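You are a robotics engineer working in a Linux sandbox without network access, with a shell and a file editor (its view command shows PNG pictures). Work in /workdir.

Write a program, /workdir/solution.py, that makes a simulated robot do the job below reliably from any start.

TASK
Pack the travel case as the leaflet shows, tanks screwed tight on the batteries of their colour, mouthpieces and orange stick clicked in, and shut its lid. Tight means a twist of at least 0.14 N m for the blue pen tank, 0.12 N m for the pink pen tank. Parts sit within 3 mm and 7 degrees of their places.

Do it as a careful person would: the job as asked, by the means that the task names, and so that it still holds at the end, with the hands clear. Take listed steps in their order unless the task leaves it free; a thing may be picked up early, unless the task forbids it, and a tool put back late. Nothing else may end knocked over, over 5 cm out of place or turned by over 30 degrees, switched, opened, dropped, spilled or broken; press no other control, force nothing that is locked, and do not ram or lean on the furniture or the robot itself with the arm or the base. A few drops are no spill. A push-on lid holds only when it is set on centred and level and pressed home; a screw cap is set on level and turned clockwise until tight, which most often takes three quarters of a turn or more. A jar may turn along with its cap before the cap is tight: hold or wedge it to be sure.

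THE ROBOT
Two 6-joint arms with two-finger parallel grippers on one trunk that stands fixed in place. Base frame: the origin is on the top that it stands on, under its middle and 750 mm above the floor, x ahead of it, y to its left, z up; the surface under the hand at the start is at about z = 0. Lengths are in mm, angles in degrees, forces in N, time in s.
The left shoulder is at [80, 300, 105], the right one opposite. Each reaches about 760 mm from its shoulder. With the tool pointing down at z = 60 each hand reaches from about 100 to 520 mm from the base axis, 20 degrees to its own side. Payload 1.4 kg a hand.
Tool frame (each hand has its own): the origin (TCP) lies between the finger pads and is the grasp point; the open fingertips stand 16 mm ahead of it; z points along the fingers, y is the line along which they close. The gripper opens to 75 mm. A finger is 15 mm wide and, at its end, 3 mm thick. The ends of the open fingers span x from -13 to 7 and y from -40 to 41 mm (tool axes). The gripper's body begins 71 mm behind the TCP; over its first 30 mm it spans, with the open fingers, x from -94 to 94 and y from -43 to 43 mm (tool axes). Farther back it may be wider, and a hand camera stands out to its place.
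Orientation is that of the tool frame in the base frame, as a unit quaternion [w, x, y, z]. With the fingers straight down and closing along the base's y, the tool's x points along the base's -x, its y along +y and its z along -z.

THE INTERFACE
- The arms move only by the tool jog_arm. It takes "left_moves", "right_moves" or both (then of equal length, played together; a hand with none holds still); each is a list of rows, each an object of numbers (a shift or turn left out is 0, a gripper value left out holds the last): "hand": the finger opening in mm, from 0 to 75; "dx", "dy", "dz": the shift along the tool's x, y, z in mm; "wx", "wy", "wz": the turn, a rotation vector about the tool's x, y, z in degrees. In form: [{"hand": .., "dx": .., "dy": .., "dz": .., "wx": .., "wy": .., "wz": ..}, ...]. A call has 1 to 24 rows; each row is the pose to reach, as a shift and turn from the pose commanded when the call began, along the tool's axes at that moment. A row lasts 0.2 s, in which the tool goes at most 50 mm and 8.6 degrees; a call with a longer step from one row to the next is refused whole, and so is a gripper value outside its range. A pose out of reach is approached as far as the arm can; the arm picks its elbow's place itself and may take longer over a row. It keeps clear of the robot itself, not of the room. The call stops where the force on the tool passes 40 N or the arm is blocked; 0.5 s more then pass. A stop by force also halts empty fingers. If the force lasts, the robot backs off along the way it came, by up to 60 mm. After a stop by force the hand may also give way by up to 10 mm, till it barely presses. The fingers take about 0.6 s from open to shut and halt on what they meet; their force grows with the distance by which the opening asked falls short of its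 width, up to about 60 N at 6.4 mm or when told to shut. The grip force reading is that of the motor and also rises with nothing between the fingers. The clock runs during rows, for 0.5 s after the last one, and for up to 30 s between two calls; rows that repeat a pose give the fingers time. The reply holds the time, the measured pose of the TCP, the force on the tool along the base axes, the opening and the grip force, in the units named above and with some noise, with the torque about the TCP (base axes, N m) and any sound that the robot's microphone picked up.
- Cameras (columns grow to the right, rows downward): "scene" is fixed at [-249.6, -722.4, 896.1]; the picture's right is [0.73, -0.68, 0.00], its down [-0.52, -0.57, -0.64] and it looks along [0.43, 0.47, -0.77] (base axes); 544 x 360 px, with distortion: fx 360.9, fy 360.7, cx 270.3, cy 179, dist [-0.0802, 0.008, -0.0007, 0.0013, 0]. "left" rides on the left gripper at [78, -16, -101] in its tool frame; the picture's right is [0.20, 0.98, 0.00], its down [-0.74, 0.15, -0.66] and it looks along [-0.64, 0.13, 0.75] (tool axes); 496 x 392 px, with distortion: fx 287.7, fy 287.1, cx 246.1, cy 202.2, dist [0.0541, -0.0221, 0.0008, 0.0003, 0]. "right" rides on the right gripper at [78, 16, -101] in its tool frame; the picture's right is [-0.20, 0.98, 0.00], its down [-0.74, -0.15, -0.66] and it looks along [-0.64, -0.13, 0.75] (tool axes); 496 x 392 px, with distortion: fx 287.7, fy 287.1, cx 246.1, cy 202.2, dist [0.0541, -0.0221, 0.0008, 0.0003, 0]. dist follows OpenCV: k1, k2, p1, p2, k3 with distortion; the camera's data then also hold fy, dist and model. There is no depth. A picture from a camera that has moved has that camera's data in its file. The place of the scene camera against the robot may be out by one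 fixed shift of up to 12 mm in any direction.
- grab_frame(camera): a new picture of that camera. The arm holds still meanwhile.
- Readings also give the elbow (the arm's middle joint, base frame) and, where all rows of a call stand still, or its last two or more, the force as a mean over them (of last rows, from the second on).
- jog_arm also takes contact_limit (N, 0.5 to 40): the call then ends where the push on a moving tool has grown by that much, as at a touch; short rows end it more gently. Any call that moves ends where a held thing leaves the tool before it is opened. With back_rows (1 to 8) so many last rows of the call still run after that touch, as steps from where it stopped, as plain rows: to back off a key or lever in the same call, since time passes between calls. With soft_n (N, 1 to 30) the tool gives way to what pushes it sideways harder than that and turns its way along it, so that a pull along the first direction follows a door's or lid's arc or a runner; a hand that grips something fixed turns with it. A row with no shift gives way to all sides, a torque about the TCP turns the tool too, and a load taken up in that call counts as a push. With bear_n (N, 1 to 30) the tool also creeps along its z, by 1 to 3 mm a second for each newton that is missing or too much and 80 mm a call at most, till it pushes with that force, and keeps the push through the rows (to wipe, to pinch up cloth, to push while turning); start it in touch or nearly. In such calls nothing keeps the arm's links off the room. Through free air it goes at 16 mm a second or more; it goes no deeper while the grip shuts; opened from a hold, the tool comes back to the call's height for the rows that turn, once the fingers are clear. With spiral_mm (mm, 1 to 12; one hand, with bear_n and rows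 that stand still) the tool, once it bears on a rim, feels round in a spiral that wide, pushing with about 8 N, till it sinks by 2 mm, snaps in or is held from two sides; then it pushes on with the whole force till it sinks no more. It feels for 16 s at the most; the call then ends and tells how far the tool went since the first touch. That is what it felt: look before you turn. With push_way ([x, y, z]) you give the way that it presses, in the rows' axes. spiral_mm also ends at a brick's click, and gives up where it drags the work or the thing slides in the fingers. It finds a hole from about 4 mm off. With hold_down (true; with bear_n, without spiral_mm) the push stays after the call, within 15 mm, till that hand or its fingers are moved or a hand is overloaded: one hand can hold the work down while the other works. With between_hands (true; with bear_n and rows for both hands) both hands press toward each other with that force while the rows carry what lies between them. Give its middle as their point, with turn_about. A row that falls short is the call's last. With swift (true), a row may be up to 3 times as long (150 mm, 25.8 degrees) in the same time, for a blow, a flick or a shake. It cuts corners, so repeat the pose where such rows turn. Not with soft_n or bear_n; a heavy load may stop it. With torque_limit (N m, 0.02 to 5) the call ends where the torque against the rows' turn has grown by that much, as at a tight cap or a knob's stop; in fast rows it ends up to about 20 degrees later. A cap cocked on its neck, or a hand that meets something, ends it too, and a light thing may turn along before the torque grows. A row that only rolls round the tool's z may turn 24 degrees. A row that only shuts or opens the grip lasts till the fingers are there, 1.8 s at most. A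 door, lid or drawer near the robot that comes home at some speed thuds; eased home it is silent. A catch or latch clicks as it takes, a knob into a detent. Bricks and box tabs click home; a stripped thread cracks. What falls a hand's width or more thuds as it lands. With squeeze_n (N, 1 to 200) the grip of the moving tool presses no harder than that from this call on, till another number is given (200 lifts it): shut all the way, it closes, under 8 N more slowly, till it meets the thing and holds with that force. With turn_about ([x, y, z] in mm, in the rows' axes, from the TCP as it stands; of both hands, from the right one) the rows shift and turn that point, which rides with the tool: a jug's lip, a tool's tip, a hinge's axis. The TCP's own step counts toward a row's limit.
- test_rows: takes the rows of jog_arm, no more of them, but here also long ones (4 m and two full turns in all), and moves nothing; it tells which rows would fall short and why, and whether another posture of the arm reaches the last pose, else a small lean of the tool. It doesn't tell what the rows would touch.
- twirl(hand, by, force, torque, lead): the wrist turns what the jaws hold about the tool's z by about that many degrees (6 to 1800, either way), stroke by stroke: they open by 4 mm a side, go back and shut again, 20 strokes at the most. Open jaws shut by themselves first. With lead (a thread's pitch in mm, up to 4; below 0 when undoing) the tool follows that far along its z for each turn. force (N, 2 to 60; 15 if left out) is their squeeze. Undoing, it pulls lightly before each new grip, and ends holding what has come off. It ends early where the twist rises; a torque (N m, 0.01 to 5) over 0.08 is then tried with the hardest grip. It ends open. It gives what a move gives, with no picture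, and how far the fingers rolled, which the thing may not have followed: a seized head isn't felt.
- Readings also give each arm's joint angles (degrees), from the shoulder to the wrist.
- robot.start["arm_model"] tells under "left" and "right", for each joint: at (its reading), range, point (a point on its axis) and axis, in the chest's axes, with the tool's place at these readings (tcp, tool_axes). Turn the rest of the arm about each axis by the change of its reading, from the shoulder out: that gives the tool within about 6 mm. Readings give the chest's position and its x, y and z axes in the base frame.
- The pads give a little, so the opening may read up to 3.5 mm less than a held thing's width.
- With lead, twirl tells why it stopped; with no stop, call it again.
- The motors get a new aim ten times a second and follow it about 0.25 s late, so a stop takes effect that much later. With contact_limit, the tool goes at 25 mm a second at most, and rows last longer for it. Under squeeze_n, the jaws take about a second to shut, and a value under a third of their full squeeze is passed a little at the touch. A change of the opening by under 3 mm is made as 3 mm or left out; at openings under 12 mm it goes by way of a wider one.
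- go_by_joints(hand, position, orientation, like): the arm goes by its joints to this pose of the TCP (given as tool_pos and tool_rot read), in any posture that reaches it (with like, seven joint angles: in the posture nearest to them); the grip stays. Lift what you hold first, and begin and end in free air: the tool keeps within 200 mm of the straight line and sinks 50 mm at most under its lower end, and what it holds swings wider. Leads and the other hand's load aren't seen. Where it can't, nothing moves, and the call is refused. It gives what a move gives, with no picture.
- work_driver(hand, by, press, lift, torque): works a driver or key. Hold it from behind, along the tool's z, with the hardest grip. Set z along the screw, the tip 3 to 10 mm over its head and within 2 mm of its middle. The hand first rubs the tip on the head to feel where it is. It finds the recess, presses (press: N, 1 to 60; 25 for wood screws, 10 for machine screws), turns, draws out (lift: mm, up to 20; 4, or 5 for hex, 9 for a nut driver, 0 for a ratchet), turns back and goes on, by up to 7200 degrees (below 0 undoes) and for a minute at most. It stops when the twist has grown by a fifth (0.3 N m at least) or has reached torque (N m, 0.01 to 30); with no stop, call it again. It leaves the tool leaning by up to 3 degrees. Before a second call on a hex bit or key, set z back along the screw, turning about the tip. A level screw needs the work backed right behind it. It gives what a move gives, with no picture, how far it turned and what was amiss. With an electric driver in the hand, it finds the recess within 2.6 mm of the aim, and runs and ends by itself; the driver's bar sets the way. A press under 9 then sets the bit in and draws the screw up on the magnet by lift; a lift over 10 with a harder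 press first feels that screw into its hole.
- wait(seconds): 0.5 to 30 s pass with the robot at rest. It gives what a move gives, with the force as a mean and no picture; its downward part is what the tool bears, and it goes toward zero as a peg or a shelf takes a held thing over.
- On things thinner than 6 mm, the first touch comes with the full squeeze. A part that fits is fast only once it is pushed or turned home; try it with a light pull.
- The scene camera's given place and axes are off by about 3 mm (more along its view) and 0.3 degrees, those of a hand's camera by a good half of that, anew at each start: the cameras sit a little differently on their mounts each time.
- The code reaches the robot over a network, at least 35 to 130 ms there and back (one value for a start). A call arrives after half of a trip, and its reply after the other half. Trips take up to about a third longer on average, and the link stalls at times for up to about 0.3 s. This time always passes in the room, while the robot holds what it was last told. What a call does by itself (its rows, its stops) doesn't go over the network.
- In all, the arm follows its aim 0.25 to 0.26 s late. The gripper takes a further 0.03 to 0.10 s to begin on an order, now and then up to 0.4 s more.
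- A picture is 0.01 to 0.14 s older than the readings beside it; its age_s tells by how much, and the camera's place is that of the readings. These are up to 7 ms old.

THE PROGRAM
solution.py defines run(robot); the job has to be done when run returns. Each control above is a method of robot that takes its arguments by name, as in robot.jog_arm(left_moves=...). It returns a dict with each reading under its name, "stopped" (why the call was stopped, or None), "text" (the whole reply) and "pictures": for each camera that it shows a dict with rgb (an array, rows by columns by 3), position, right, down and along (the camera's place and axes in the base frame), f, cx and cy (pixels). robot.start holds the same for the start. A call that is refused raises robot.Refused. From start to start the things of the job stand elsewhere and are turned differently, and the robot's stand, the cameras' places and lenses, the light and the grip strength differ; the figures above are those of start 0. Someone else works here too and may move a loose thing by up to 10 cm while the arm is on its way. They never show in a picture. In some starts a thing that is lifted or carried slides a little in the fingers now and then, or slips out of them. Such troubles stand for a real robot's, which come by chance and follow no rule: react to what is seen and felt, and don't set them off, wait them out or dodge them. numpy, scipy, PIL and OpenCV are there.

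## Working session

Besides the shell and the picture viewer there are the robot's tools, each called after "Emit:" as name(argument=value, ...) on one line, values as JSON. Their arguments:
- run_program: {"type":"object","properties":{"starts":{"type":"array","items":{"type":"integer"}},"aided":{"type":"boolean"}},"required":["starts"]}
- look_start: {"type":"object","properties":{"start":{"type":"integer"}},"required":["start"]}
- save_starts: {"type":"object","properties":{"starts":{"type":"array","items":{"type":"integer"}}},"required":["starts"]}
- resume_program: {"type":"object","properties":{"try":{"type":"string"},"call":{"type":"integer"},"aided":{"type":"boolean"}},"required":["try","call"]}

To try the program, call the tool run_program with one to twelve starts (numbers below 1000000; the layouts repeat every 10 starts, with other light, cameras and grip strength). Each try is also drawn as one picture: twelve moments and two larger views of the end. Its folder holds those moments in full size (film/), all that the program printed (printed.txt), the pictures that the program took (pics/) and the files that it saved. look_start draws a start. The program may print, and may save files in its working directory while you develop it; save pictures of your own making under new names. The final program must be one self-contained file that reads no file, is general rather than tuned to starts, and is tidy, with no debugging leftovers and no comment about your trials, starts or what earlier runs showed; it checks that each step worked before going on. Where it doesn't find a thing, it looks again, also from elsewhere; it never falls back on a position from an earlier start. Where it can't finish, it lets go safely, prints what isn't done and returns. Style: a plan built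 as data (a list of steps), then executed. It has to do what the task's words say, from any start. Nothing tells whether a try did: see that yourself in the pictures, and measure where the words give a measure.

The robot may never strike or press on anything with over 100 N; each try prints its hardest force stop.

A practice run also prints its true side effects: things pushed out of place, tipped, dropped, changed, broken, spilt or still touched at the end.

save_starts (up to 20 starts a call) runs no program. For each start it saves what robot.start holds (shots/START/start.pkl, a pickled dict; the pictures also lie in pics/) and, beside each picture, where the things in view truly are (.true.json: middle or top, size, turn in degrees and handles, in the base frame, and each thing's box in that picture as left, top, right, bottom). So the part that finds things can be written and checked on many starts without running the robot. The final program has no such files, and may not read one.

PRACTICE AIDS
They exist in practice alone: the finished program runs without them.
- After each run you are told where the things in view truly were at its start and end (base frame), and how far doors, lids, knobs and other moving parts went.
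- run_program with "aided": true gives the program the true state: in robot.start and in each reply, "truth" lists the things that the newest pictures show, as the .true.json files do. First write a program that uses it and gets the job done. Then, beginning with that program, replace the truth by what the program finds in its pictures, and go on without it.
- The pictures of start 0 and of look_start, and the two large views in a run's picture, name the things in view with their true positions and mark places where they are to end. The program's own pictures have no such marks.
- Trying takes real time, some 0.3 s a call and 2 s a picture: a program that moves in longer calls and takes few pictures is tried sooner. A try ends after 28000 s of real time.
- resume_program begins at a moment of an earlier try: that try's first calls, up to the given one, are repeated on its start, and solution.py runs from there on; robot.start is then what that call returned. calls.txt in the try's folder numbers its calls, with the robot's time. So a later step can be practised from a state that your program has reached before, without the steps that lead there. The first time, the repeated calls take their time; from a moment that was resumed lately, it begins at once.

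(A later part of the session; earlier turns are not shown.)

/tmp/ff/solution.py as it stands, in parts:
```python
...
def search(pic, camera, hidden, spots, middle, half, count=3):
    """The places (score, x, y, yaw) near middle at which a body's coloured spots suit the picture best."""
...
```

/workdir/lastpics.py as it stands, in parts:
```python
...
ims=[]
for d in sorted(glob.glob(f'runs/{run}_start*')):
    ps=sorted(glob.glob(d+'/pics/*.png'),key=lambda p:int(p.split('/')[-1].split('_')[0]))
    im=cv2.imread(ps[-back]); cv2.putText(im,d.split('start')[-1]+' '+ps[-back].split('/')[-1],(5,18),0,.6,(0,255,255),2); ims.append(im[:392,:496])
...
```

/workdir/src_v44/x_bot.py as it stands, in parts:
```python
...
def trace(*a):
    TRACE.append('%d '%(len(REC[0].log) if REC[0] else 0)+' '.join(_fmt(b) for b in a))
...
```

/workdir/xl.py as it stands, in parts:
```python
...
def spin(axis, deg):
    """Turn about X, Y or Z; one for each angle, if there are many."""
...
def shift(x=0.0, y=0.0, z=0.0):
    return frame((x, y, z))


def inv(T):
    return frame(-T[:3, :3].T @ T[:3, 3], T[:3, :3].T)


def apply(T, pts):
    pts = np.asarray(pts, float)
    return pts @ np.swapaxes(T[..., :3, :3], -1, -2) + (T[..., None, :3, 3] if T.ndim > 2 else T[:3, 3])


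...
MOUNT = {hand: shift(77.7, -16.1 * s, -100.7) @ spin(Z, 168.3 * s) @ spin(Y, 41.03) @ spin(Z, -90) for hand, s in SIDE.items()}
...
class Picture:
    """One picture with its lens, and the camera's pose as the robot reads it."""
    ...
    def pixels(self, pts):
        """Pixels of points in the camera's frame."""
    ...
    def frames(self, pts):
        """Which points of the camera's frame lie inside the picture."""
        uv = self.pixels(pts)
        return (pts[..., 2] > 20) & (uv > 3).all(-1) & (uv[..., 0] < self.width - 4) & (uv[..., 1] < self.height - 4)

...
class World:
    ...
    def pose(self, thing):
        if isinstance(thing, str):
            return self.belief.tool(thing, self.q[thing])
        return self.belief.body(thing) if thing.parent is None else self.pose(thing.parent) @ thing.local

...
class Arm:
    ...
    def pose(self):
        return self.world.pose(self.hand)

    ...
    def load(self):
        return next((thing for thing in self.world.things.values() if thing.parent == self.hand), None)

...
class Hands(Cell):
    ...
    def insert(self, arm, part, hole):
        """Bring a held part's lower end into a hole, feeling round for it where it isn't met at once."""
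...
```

View /workdir/v045a.png

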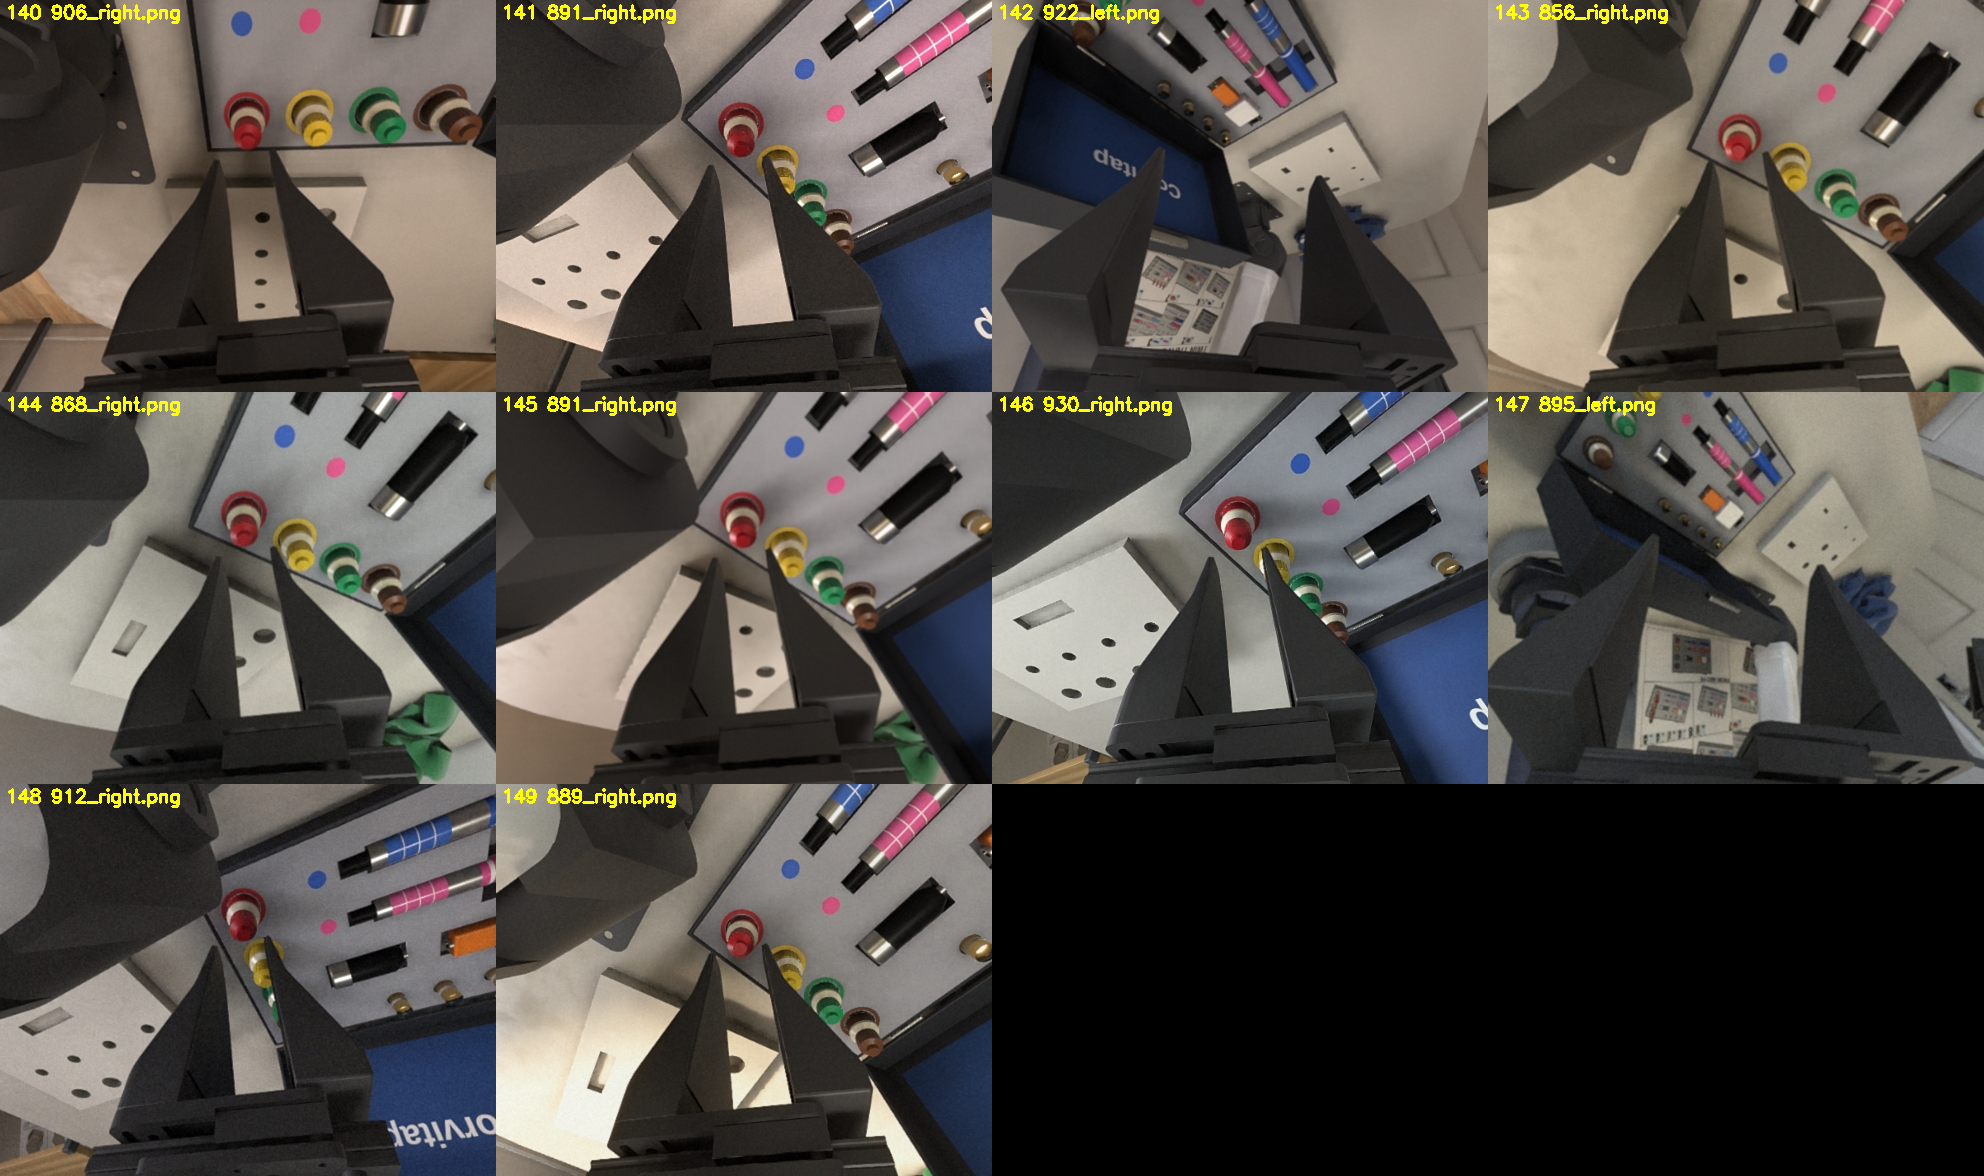

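View /workdir/v045b.png

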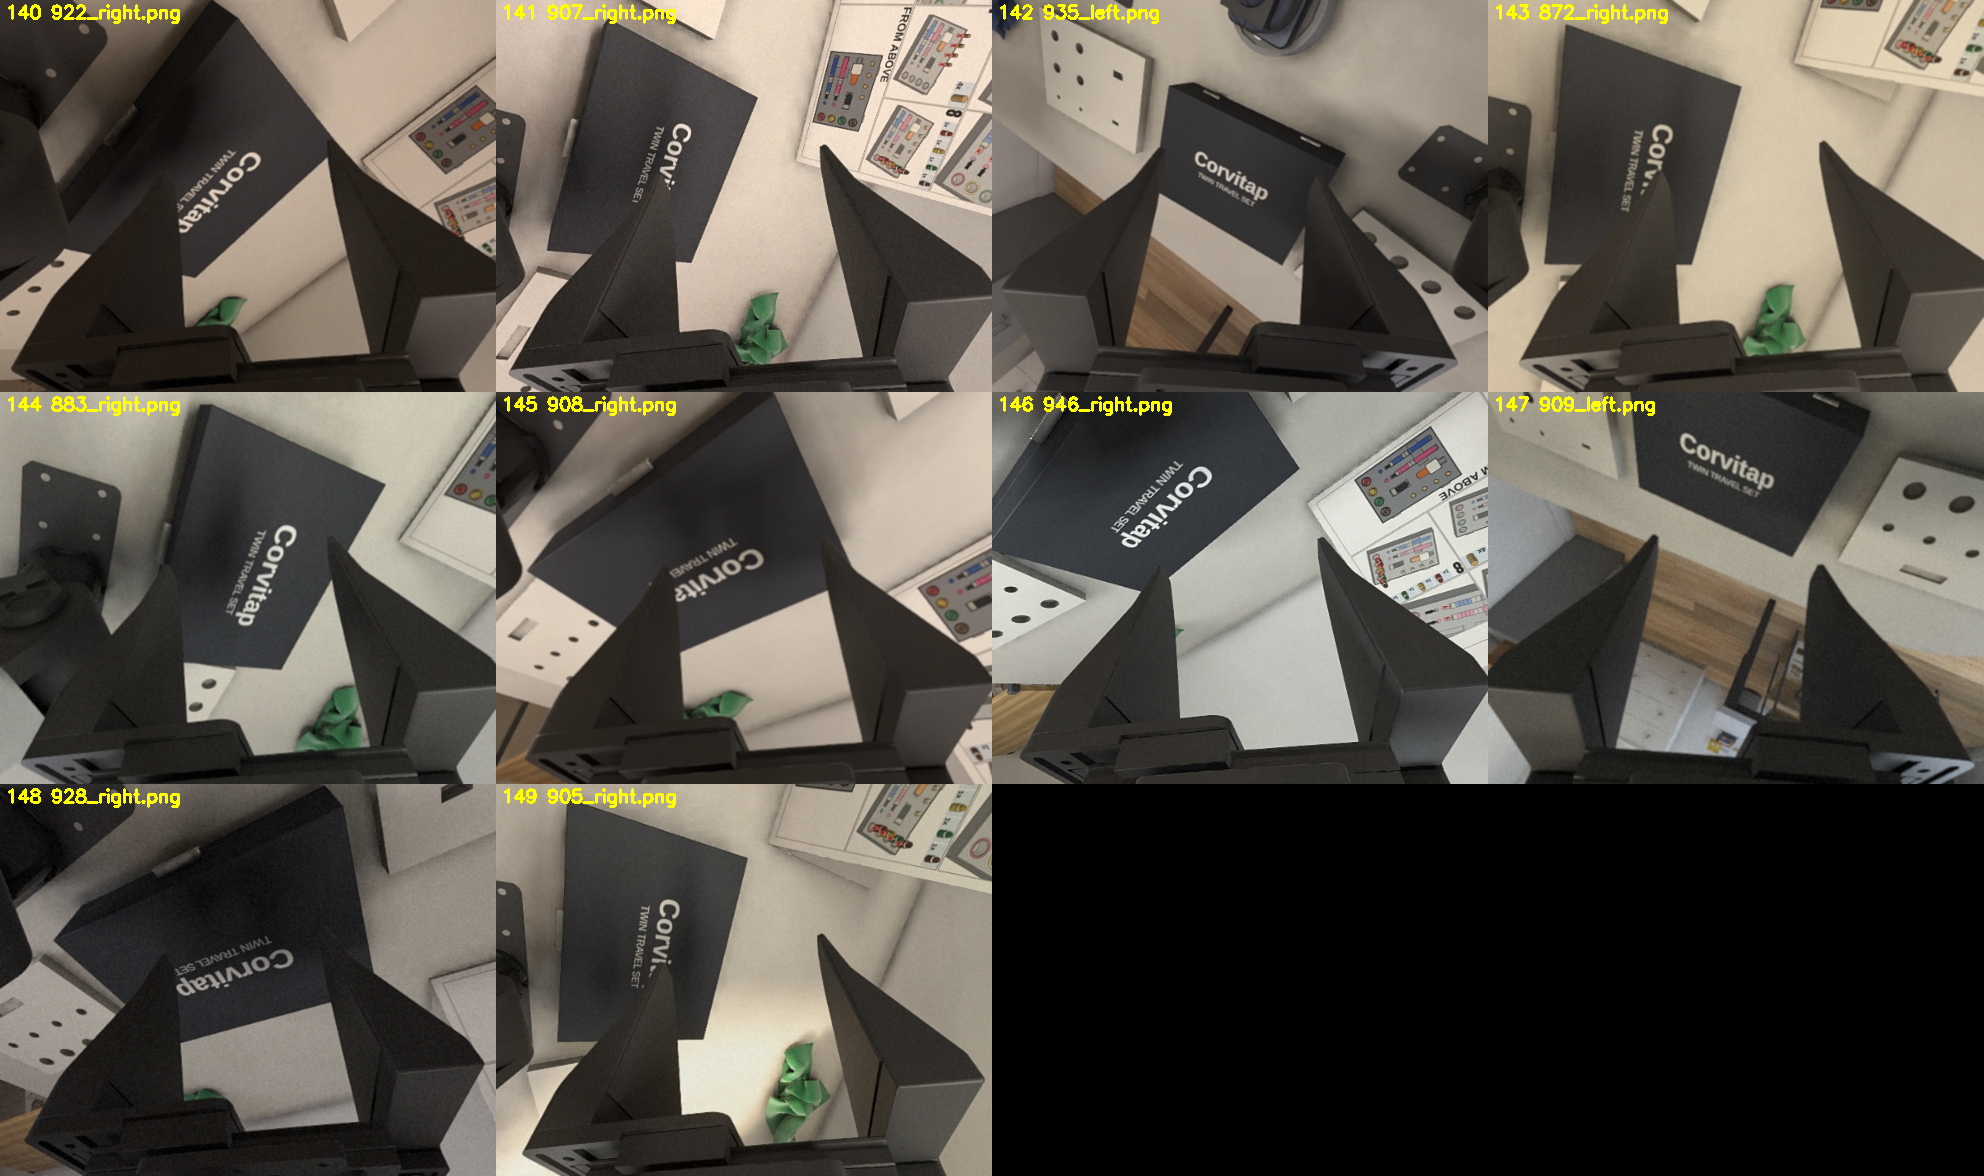

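```bash
cd /workdir && cat near.py moved.py | cut -c1-220; python3 moved.py 043 2>&1 | tail -20 | cut -c1-220; python3 near.py 043 2>&1 | tail -12 | cut -c1-220; python3 near.py 044 2>&1 | tail -12 | cut -c1-220
```

```text
from an import *
import sys
for d in sorted(glob.glob(f'runs/{int(sys.argv[1]):03d}_*')):
    s=int(d.split('start')[1]); r=Run(sys.argv[1],s)
    L=[t for e in r.log for t in e[2].get('truth',[]) if 'leaflet' in t['name']]
    K={0:(514,103,-94),1:(485,68,-78),3:(451,146,-88),4:(512,41,-93),5:(483,61,-83),6:(480,131,-87),8:(498,154,-95),9:(465,88,-97),7:(-139,-375,93),2:(-150,-276,90)}[s%10]
    L=L or [dict(centre=list(K[:2]),yaw=K[2])]
    T=shift(*L[0]['centre'][:2])@spin(Z,L[0]['yaw'])
    S=Solid([(x,y,z) for x in(-210,210) for y,z in((-96,0),(96,0),(35,265),(-96,12))]).at(T)
    steps={int(l.split()[0]):l.split()[2] for l in open(d+'/trace.txt') if ' =====' in l and l[0].isdigit()}
    w=World(r.st); last=r.st; res={}; step='-'
    w.belief.x=r.log[r.pics[-1]][3]['x']
    for i,e in enumerate(r.log):
        step=steps.get(i,step)
        if e[0]!='jog_arm': continue
        for h in SIDE:
            rows=e[1].get(h+'_moves')
            if not rows: continue
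            Q=[inverse(h,rdpose(last,h)@twist([x.get(a,0) for a in('dx','dy','dz','wx','wy','wz')])) for x in rows]
            Q=[q for q in Q if q is not None]
            c,rad=w.balls(h,np.array(Q),e[2][h+'_gripper_width'],False)
            g=(S.gap(c)-rad).min(); res[step,h[0]]=min(res.get((step,h[0]),(999,)),(g,i))
        last=e[2]
    print(s,L[0]['centre'][:2],[(a+b,int(g[0]),g[1]) for (a,b),g in sorted(res.items(),key=lambda t:t[1])[:3]])
import sys,glob,re,pickle,numpy as np
for d in sorted(glob.glob(f'runs/{int(sys.argv[1]):03d}_*')):
    st,log=pickle.load(open(d+'/log.pkl','rb')); seen={}; ev=[]
    for i,e in enumerate(log):
        for t in e[2].get('truth',[]) if e[0]=='grab_frame' else []:
            if t['name'] in('travel case','pen parts holder','refill holder','travel case leaflet','green towel','blue staff t-shirt'):
                p=np.array(t['centre'][:2]+[t.get('yaw',0)])
                if t['name'] in seen and np.abs((p-seen[t['name']]+180)%360-180).max()>1.5: ev.append(f"{i} {t['name']} {p-seen[t['name']]}")
                if t['name'] not in seen or np.abs(p-seen[t['name']]).max()>1.5: seen[t['name']]=p
    print(d[9:],'; '.join(ev)[:300])
start120 
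start121 
start122 
start123 
start124 
start125 
start126 
start127 
start128 
start129 
120 [514, 103] [('0l', 49, 1), ('22l', 64, 792), ('16r', 106, 658)]
121 [485.0, 68.0] [('0l', 55, 1), ('22l', 58, 809), ('0r', 66, 5)]
122 [-150, -276] [('9r', 64, 356), ('8r', 69, 336), ('22r', 70, 793)]
123 [451.0, 146.0] [('22l', 22, 852), ('0l', 63, 1), ('5r', 83, 220)]
124 [512, 41] [('0l', 52, 1), ('22l', 65, 816), ('17r', 110, 691)]
125 [483.0, 61.0] [('22l', 39, 800), ('0l', 68, 1), ('14r', 101, 600)]
126 [480, 131] [('22l', 56, 791), ('0l', 85, 1), ('2r', 97, 161)]
127 [-139.0, -375.0] [('9r', 72, 377), ('22l', 76, 808), ('0r', 92, 9)]
128 [498.0, 154.0] [('22l', 25, 806), ('0l', 36, 1), ('14r', 86, 611)]
129 [465, 88] [('22l', 0, 811), ('0l', 11, 1), ('14r', 54, 619)]
130 [514.0, 103.0] [('0l', 49, 1), ('24l', 63, 845), ('18r', 107, 698)]
131 [485.0, 68.0] [('0l', 55, 1), ('24l', 58, 820), ('0r', 66, 5)]
132 [-150, -276] [('10r', 38, 393), ('9r', 64, 347), ('6r', 72, 222)]
133 [451.0, 146.0] [('24l', 23, 817), ('0l', 64, 1), ('7r', 80, 230)]
134 [512, 41] [('0l', 51, 1), ('24l', 66, 830), ('19r', 110, 711)]
135 [483.0, 61.0] [('24l', 38, 812), ('0l', 69, 1), ('16r', 93, 614)]
136 [480, 131] [('24l', 56, 832), ('0l', 86, 1), ('7r', 97, 307)]
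137 [-139, -375] [('24l', 76, 877), ('6r', 90, 201), ('11r', 93, 393)]
138 [498, 154] [('24l', 26, 837), ('0l', 35, 1), ('16r', 86, 632)]
139 [465, 88] [('24l', -1, 834), ('0l', 11, 1), ('16r', 54, 648)]
```

```bash
cd /workdir && cat runs/045_start144/pics/868_right.json; echo; sed -n 1054,1130p solution.py
```

```text
{"position": [133.0, -249.8, 183.1], "right": [0.8984, 0.439, -0.0025], "down": [0.3289, -0.6691, 0.6664], "along": [0.2909, -0.5996, -0.7456], "f": 287.7, "cx": 246.1, "cy": 202.2, "fy": 287.1, "dist": [0.0541, -0.0221, 0.0008, 0.0003, 0], "model": "radial", "age_s": 0.056}
    # ------------------------------------------------------------ keeping clear

    def floor(self, pts):
        """Away from the things of the job the table's load is unknown, so the arms stay the higher the farther out."""
        away = np.full(pts.shape[:-1], np.inf)
        for body in self.grounds:
            local = apply(inv(self.pose(body)), pts)[..., :2]
            away = np.minimum(away, np.linalg.norm(np.maximum(np.abs(local) - body.shape.ground, 0), axis=-1))
        return np.clip(1.8 * (away - 75), 0, 245)

    def clearance(self, hand, opening, without=(), loaded=True, partner=True):
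        """A function that gives, for rows of joint readings, the arm's least distance to anything."""
        solids = self.solids(self.grounds, without) + TRUNK
        planes = np.vstack([solid.planes for solid in solids]).astype(np.float32)
        cuts = np.cumsum([0] + [len(solid.planes) for solid in solids[:-1]])
        other = OTHER[hand]
        mate, mate_radii = self.balls(other, self.q[other], self.opening[other])
        upper, outer = (sum(len(pts) for k, pts, _ in LINK_BALLS if k <= last) for last in (1, 3))
        foot = apply(shift(60, 300 * SIDE[hand]), [(0, y, z) for y, z in ((-65, -35), (65, -35), (0, 10), (0, 55))])

        def least(q):
            centres, radii = self.balls(hand, q, opening, loaded)
            free, r = centres[:, upper:].astype(np.float32), radii[upper:]
            gaps = np.maximum.reduceat(free @ planes[:, :3].T + planes[:, 3], cuts, axis=2).min(2)
            gaps = (np.minimum(gaps, free[..., 2] - self.floor(free)) - r).min(1)
            trunk = np.concatenate([centres[:, :upper], np.broadcast_to(foot, (len(centres), 4, 3))], 1)
            gaps = np.minimum(gaps, apart(centres[:, outer:], radii[outer:], trunk, np.r_[radii[:upper], [48] * 4]))
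            return np.minimum(gaps, apart(centres, radii, mate, mate_radii) - 4) if partner else gaps
        return least


def route(start, goal, clearance, margin):
    """Corner points of a free way between two sets of joint readings, or None."""
    ends = np.array([start, goal])
    allowed = clearance(ends) - 1.5

    def free(a, b):
        way = np.linspace(a, b, 2 + int(np.abs((b - a) * JOINT_REACH).sum() / 16))
        gone = np.linalg.norm((way[:, None] - ends) * JOINT_REACH, axis=2)
        need = np.minimum(margin, (allowed + 0.12 * gone).min(1))
        return all((clearance(way[k::4]) >= need[k::4]).all() for k in range(min(4, len(way))))

    def length(path):
        return np.linalg.norm(np.diff(path, axis=0) * JOINT_REACH, axis=1).sum()

    def branch(tree, k):
        return [] if k is None else branch(tree, tree[k][1]) + [tree[k][0]]

    if free(start, goal):
        return [start, goal]
    rng, trees, paths = np.random.default_rng(0), [[(start, None)], [(goal, None)]], []
    for attempt in range(1200):
        spread = 6 + min(attempt / 6, 45)
        q = start + (goal - start) * rng.uniform() if attempt % 3 else ends[rng.integers(2)]
        q = np.clip(q + rng.normal(size=6) * spread * vec(0.6, 1, 1, 1, 0.5, 1), JOINT_LOW + 4, JOINT_HIGH - 4)
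        if clearance(q)[0] < margin / 2:
            continue
        joined = []
        for tree in trees:
            k = int(np.argmin([length([node, q]) for node, _ in tree]))
            if free(tree[k][0], q):
                tree.append((q, k))
                joined.append(branch(tree, len(tree) - 1))
        if len(joined) == 2:
            paths.append(joined[0] + joined[1][-2::-1])
        if len(paths) >= 3:
            break
    for path in paths:
        k = 1
        while k < len(path) - 1:
            if free(path[k - 1], path[k + 1]):
                del path[k]
            else:
                k += 1
    return min(paths, key=length, default=None)
```

```bash
cd /workdir && cat > /tmp/leaf.py <<'E'
import cv2,glob,numpy as np
for d in ('045_start144','044_start134','043_start124'):
    fs=sorted(glob.glob(f'/workdir/runs/{d}/film/*.png'))
    g=[cv2.imread(f,0) for f in fs]; H,W=g[0].shape
    m=np.zeros_like(g[0]); m[int(H*.07):int(H*.4),int(W*.33):int(W*.56)]=255
    p=cv2.goodFeaturesToTrack(g[0],150,.05,3,mask=m); out=[]
    for f,b in zip(fs,g):
        q,st,err=cv2.calcOpticalFlowPyrLK(g[0],b,p,None,winSize=(11,11),maxLevel=0)
        ok=(st[:,0]>0)&(err[:,0]<9); dd=(q-p)[ok,0]
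        out.append(f"{f.split('_')[-1][:-4]}:{np.median(dd,0).round(2) if ok.sum()>4 else None}({ok.sum()})")
    print(d,g[0].shape,' '.join(out))
E
python3 /tmp/leaf.py
```

```text
045_start144 (400, 640) 0s:[0. 0.](150) 30s:[-0.03 -0.02](34) 75s:[-0.01  0.02](30) 136s:[0.04 0.03](30) 196s:[0.01 0.03](34) 312s:[-0.05  0.01](27) 430s:[-0.04 -0.  ](25) 629s:[-0.    0.03](34) 742s:[0.02 0.04](33) 924s:[-0.05  0.05](47) 1090s:[-0.04 -0.01](28) 1282s:[ 0. -0.](45)
044_start134 (400, 640) 0s:[0. 0.](58) 29s:[0. 0.](41) 65s:[-0.02  0.  ](38) 125s:[0.03 0.07](26) 188s:[-0.01  0.  ](40) 294s:[ 0.05 -0.01](8) 411s:None(3) 603s:[0.01 0.01](40) 712s:[0.   0.01](42) 881s:[-0.04 -0.03](19) 1028s:[ 0.   -0.01](41) 1240s:[0. 0.](46)
043_start124 (400, 640) 0s:[0. 0.](64) 29s:[-0.02  0.05](26) 71s:[-0.04  0.01](27) 135s:[-0.03  0.01](27) 189s:[-0.05  0.05](26) 299s:[0.01 0.08](15) 421s:[0.01 0.07](17) 617s:[0.01 0.05](28) 722s:[-0.01  0.05](30) 892s:[-0.03  0.01](15) 1049s:[-0.12  0.04](22) 1289s:[0. 0.](25)
```

```bash
cd /workdir && cat > bestpics.py <<'E'
"""bestpics.py RUN out: for each try, the latest hand picture that shows the most of the coil row and the wall plug, warped to a top view."""
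import sys,glob,json,re,cv2,numpy as np
from xl import *
run,out=sys.argv[1:3]
CASES={0:(213,-240,-87),1:(216,-208,-93),2:(195,41,97),3:(201,-232,-89),4:(219,-231,-90),5:(216,-238,-97),6:(211,-202,-83),7:(201,-70,86),8:(216,-203,-97),9:(212,-239,-93)}
ims=[]
for d in sorted(glob.glob(f'runs/{run}_start*')):
    s=int(d.split('start')[-1]); C=shift(*CASES[s%10][:2])@spin(Z,CASES[s%10][2])
    ps=sorted(glob.glob(d+'/pics/*.png'),key=lambda p:int(p.split('/')[-1].split('_')[0]))[-50:-3]
    want=apply(C,[(x,58,30) for x in(-88,-56,-24,8)]+[(-100,18,25),(-30,18,25),(-100,-55,22),(-100,-23,22)])
    best=None
    for k,p in enumerate(ps):
        if 'scene' in p: continue
        j=json.load(open(p[:-3]+'json')); j['rgb']=cv2.imread(p); pic=Picture(j)
        P=apply(inv(pic.pose),want); uv=pic.pixels(P); ok=pic.frames(P)&(uv[:,1]<170)
        score=ok.sum()+k/100
        if best is None or score>best[0]: best=score,p
    im=cv2.imread(best[1]); cv2.putText(im,f"{s} {best[1].split('/')[-1]}",(5,385),0,.6,(0,255,255),2); ims.append(im)
while len(ims)%4: ims.append(0*ims[0])
cv2.imwrite(out,np.vstack([np.hstack(ims[i:i+4]) for i in range(0,len(ims),4)]))
E
python3 bestpics.py 045 v045c.png && echo ok
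```

```text
ok
```

View /workdir/v045c.png

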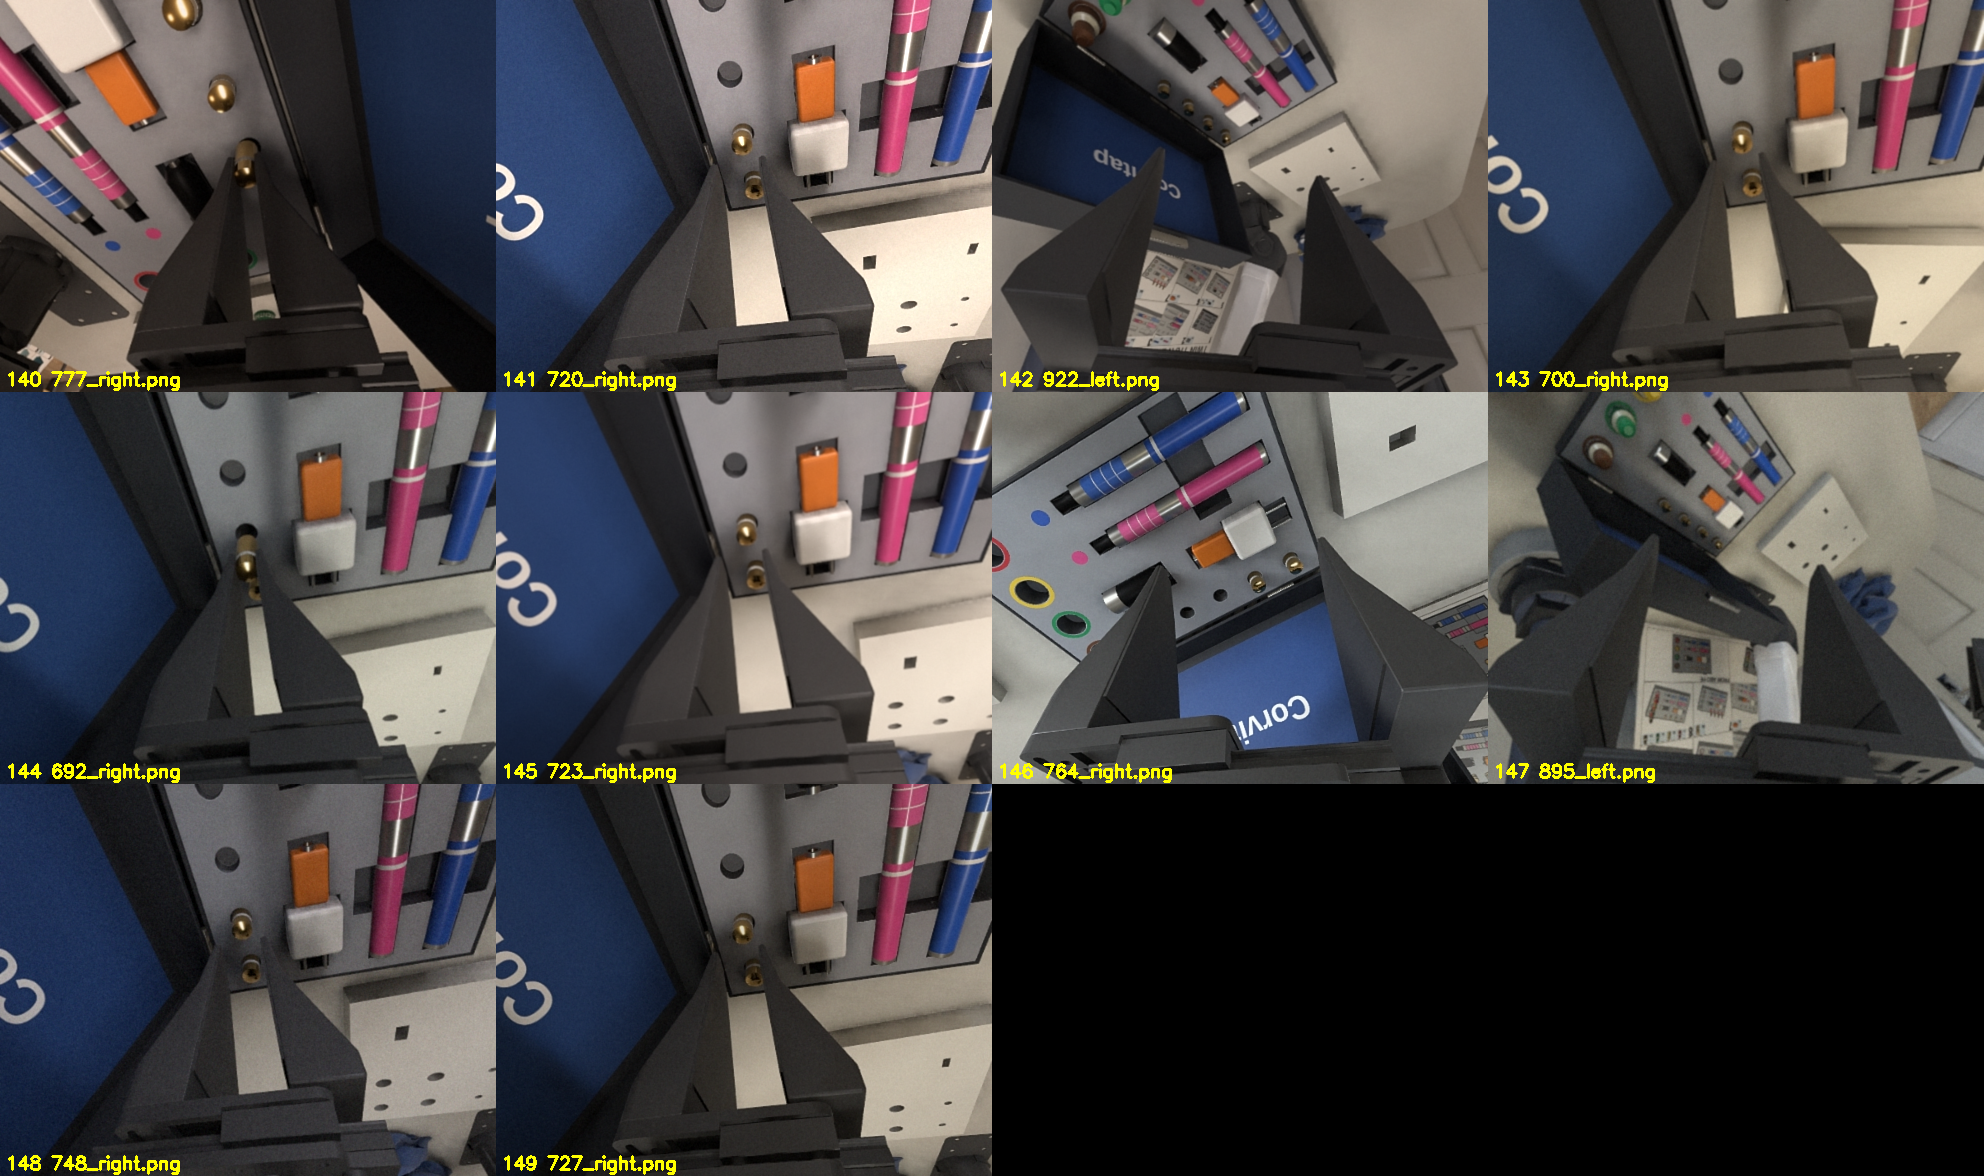

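```bash
cd /workdir && cat > /tmp/coil4.py <<'E'
import sys,glob,json,cv2,numpy as np
sys.path.insert(0,'/workdir')
from xl import *
run,out=sys.argv[1:3]
CASES={0:(213,-240,-87),1:(216,-208,-93),2:(195,41,97),3:(201,-232,-89),4:(219,-231,-90),5:(216,-238,-97),6:(211,-202,-83),7:(201,-70,86),8:(216,-203,-97),9:(212,-239,-93)}
ims=[]
for d in sorted(glob.glob(f'runs/{run}_start*')):
    s=int(d.split('start')[-1]); C=shift(*CASES[s%10][:2])@spin(Z,CASES[s%10][2])
    ps=sorted(glob.glob(d+'/pics/*.png'),key=lambda p:int(p.split('/')[-1].split('_')[0]))[-60:-3]
    pick=None
    for p in ps:
        if 'scene' in p: continue
        j=json.load(open(p[:-3]+'json')); j['rgb']=cv2.imread(p); pic=Picture(j)
        t=apply(inv(C)@pic.pose@inv(MOUNT[p.split('_')[-1][:-4]]),(0,0,16))
        if np.hypot(t[0]-8,t[1]-58)<22 and t[2]<90: pick=p
    im=cv2.imread(pick)[:260]; cv2.putText(im,f"{s} {pick.split('/')[-1]}",(5,252),0,.6,(0,255,255),2); ims.append(im)
while len(ims)%4: ims.append(0*ims[0])
cv2.imwrite(out,np.vstack([np.hstack(ims[i:i+4]) for i in range(0,len(ims),4)]))
E
python3 /tmp/coil4.py 045 v045d.png && echo ok
```

```text
ok
```

View /workdir/v045d.png

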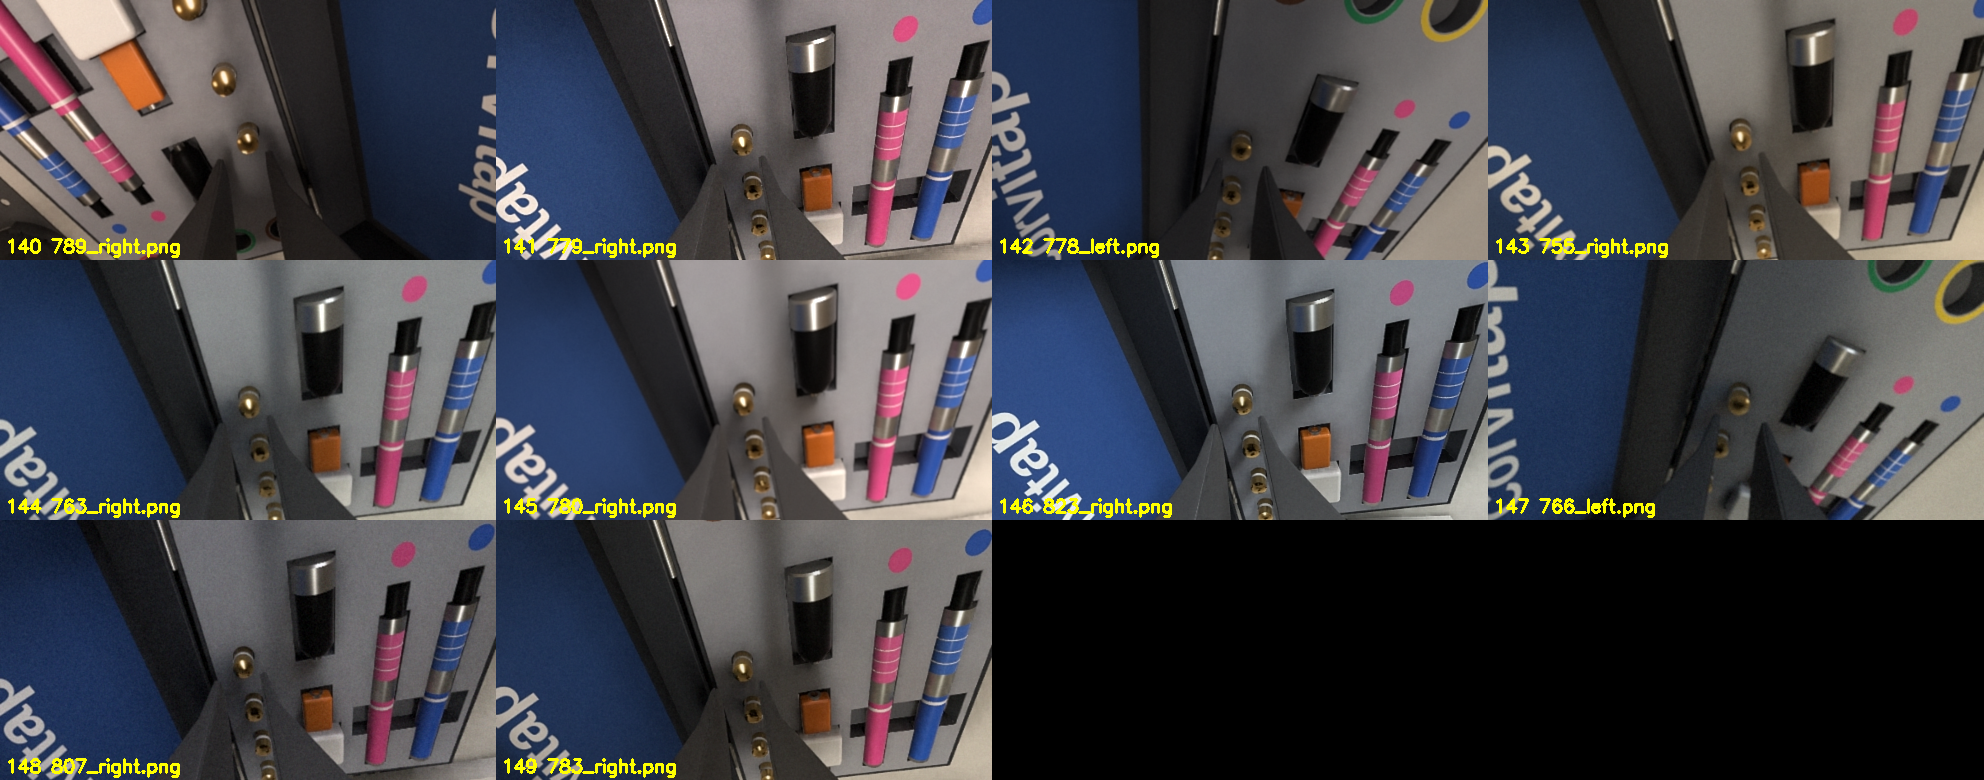

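```bash
cd /workdir && cmp solution.py runs/045_start149/solution.py && cmp solution.py final_v44.py && echo "solution.py is the file that ran"; python3 - <<'E'
import ast,re,glob
t=ast.parse(open('solution.py').read())
docs=[ast.get_docstring(n) for n in ast.walk(t) if isinstance(n,(ast.FunctionDef,ast.ClassDef,ast.Module)) and ast.get_docstring(n)]
print(len(docs),'docstrings; suspicious:',[d[:110] for d in docs if re.search(r'\b(trial|tries|runs?|starts|earlier|debug|layout|tuned|test)\b',d,re.I)])
print('file access:',re.findall(r'open\(|np\.load|imread|pickle|truth|import os',open('solution.py').read()))
peaks=[];thuds=0
for d in sorted(glob.glob('runs/044_*')):
    txt=open(d+'/trace.txt').read(); thuds+='thud' in txt
    for part in txt.split('=====')[1:]:
        w=[float(x) for x in re.findall(r' twist (-?[\d.]+)',part)]
        if w: peaks.append(max(w))
print(len(peaks),'tanks, peak twist',min(peaks),max(peaks),'thuds',thuds)
E
```

```text
solution.py is the file that ran
125 docstrings; suspicious: ['The sides of a flat outline whose corners run counter-clockwise.', "Tool poses in a part's frame, across its axis and with the fingertips so far past it; x runs that way along it"]
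file access: []
20 tanks, peak twist 0.21 0.32 thuds 9
```

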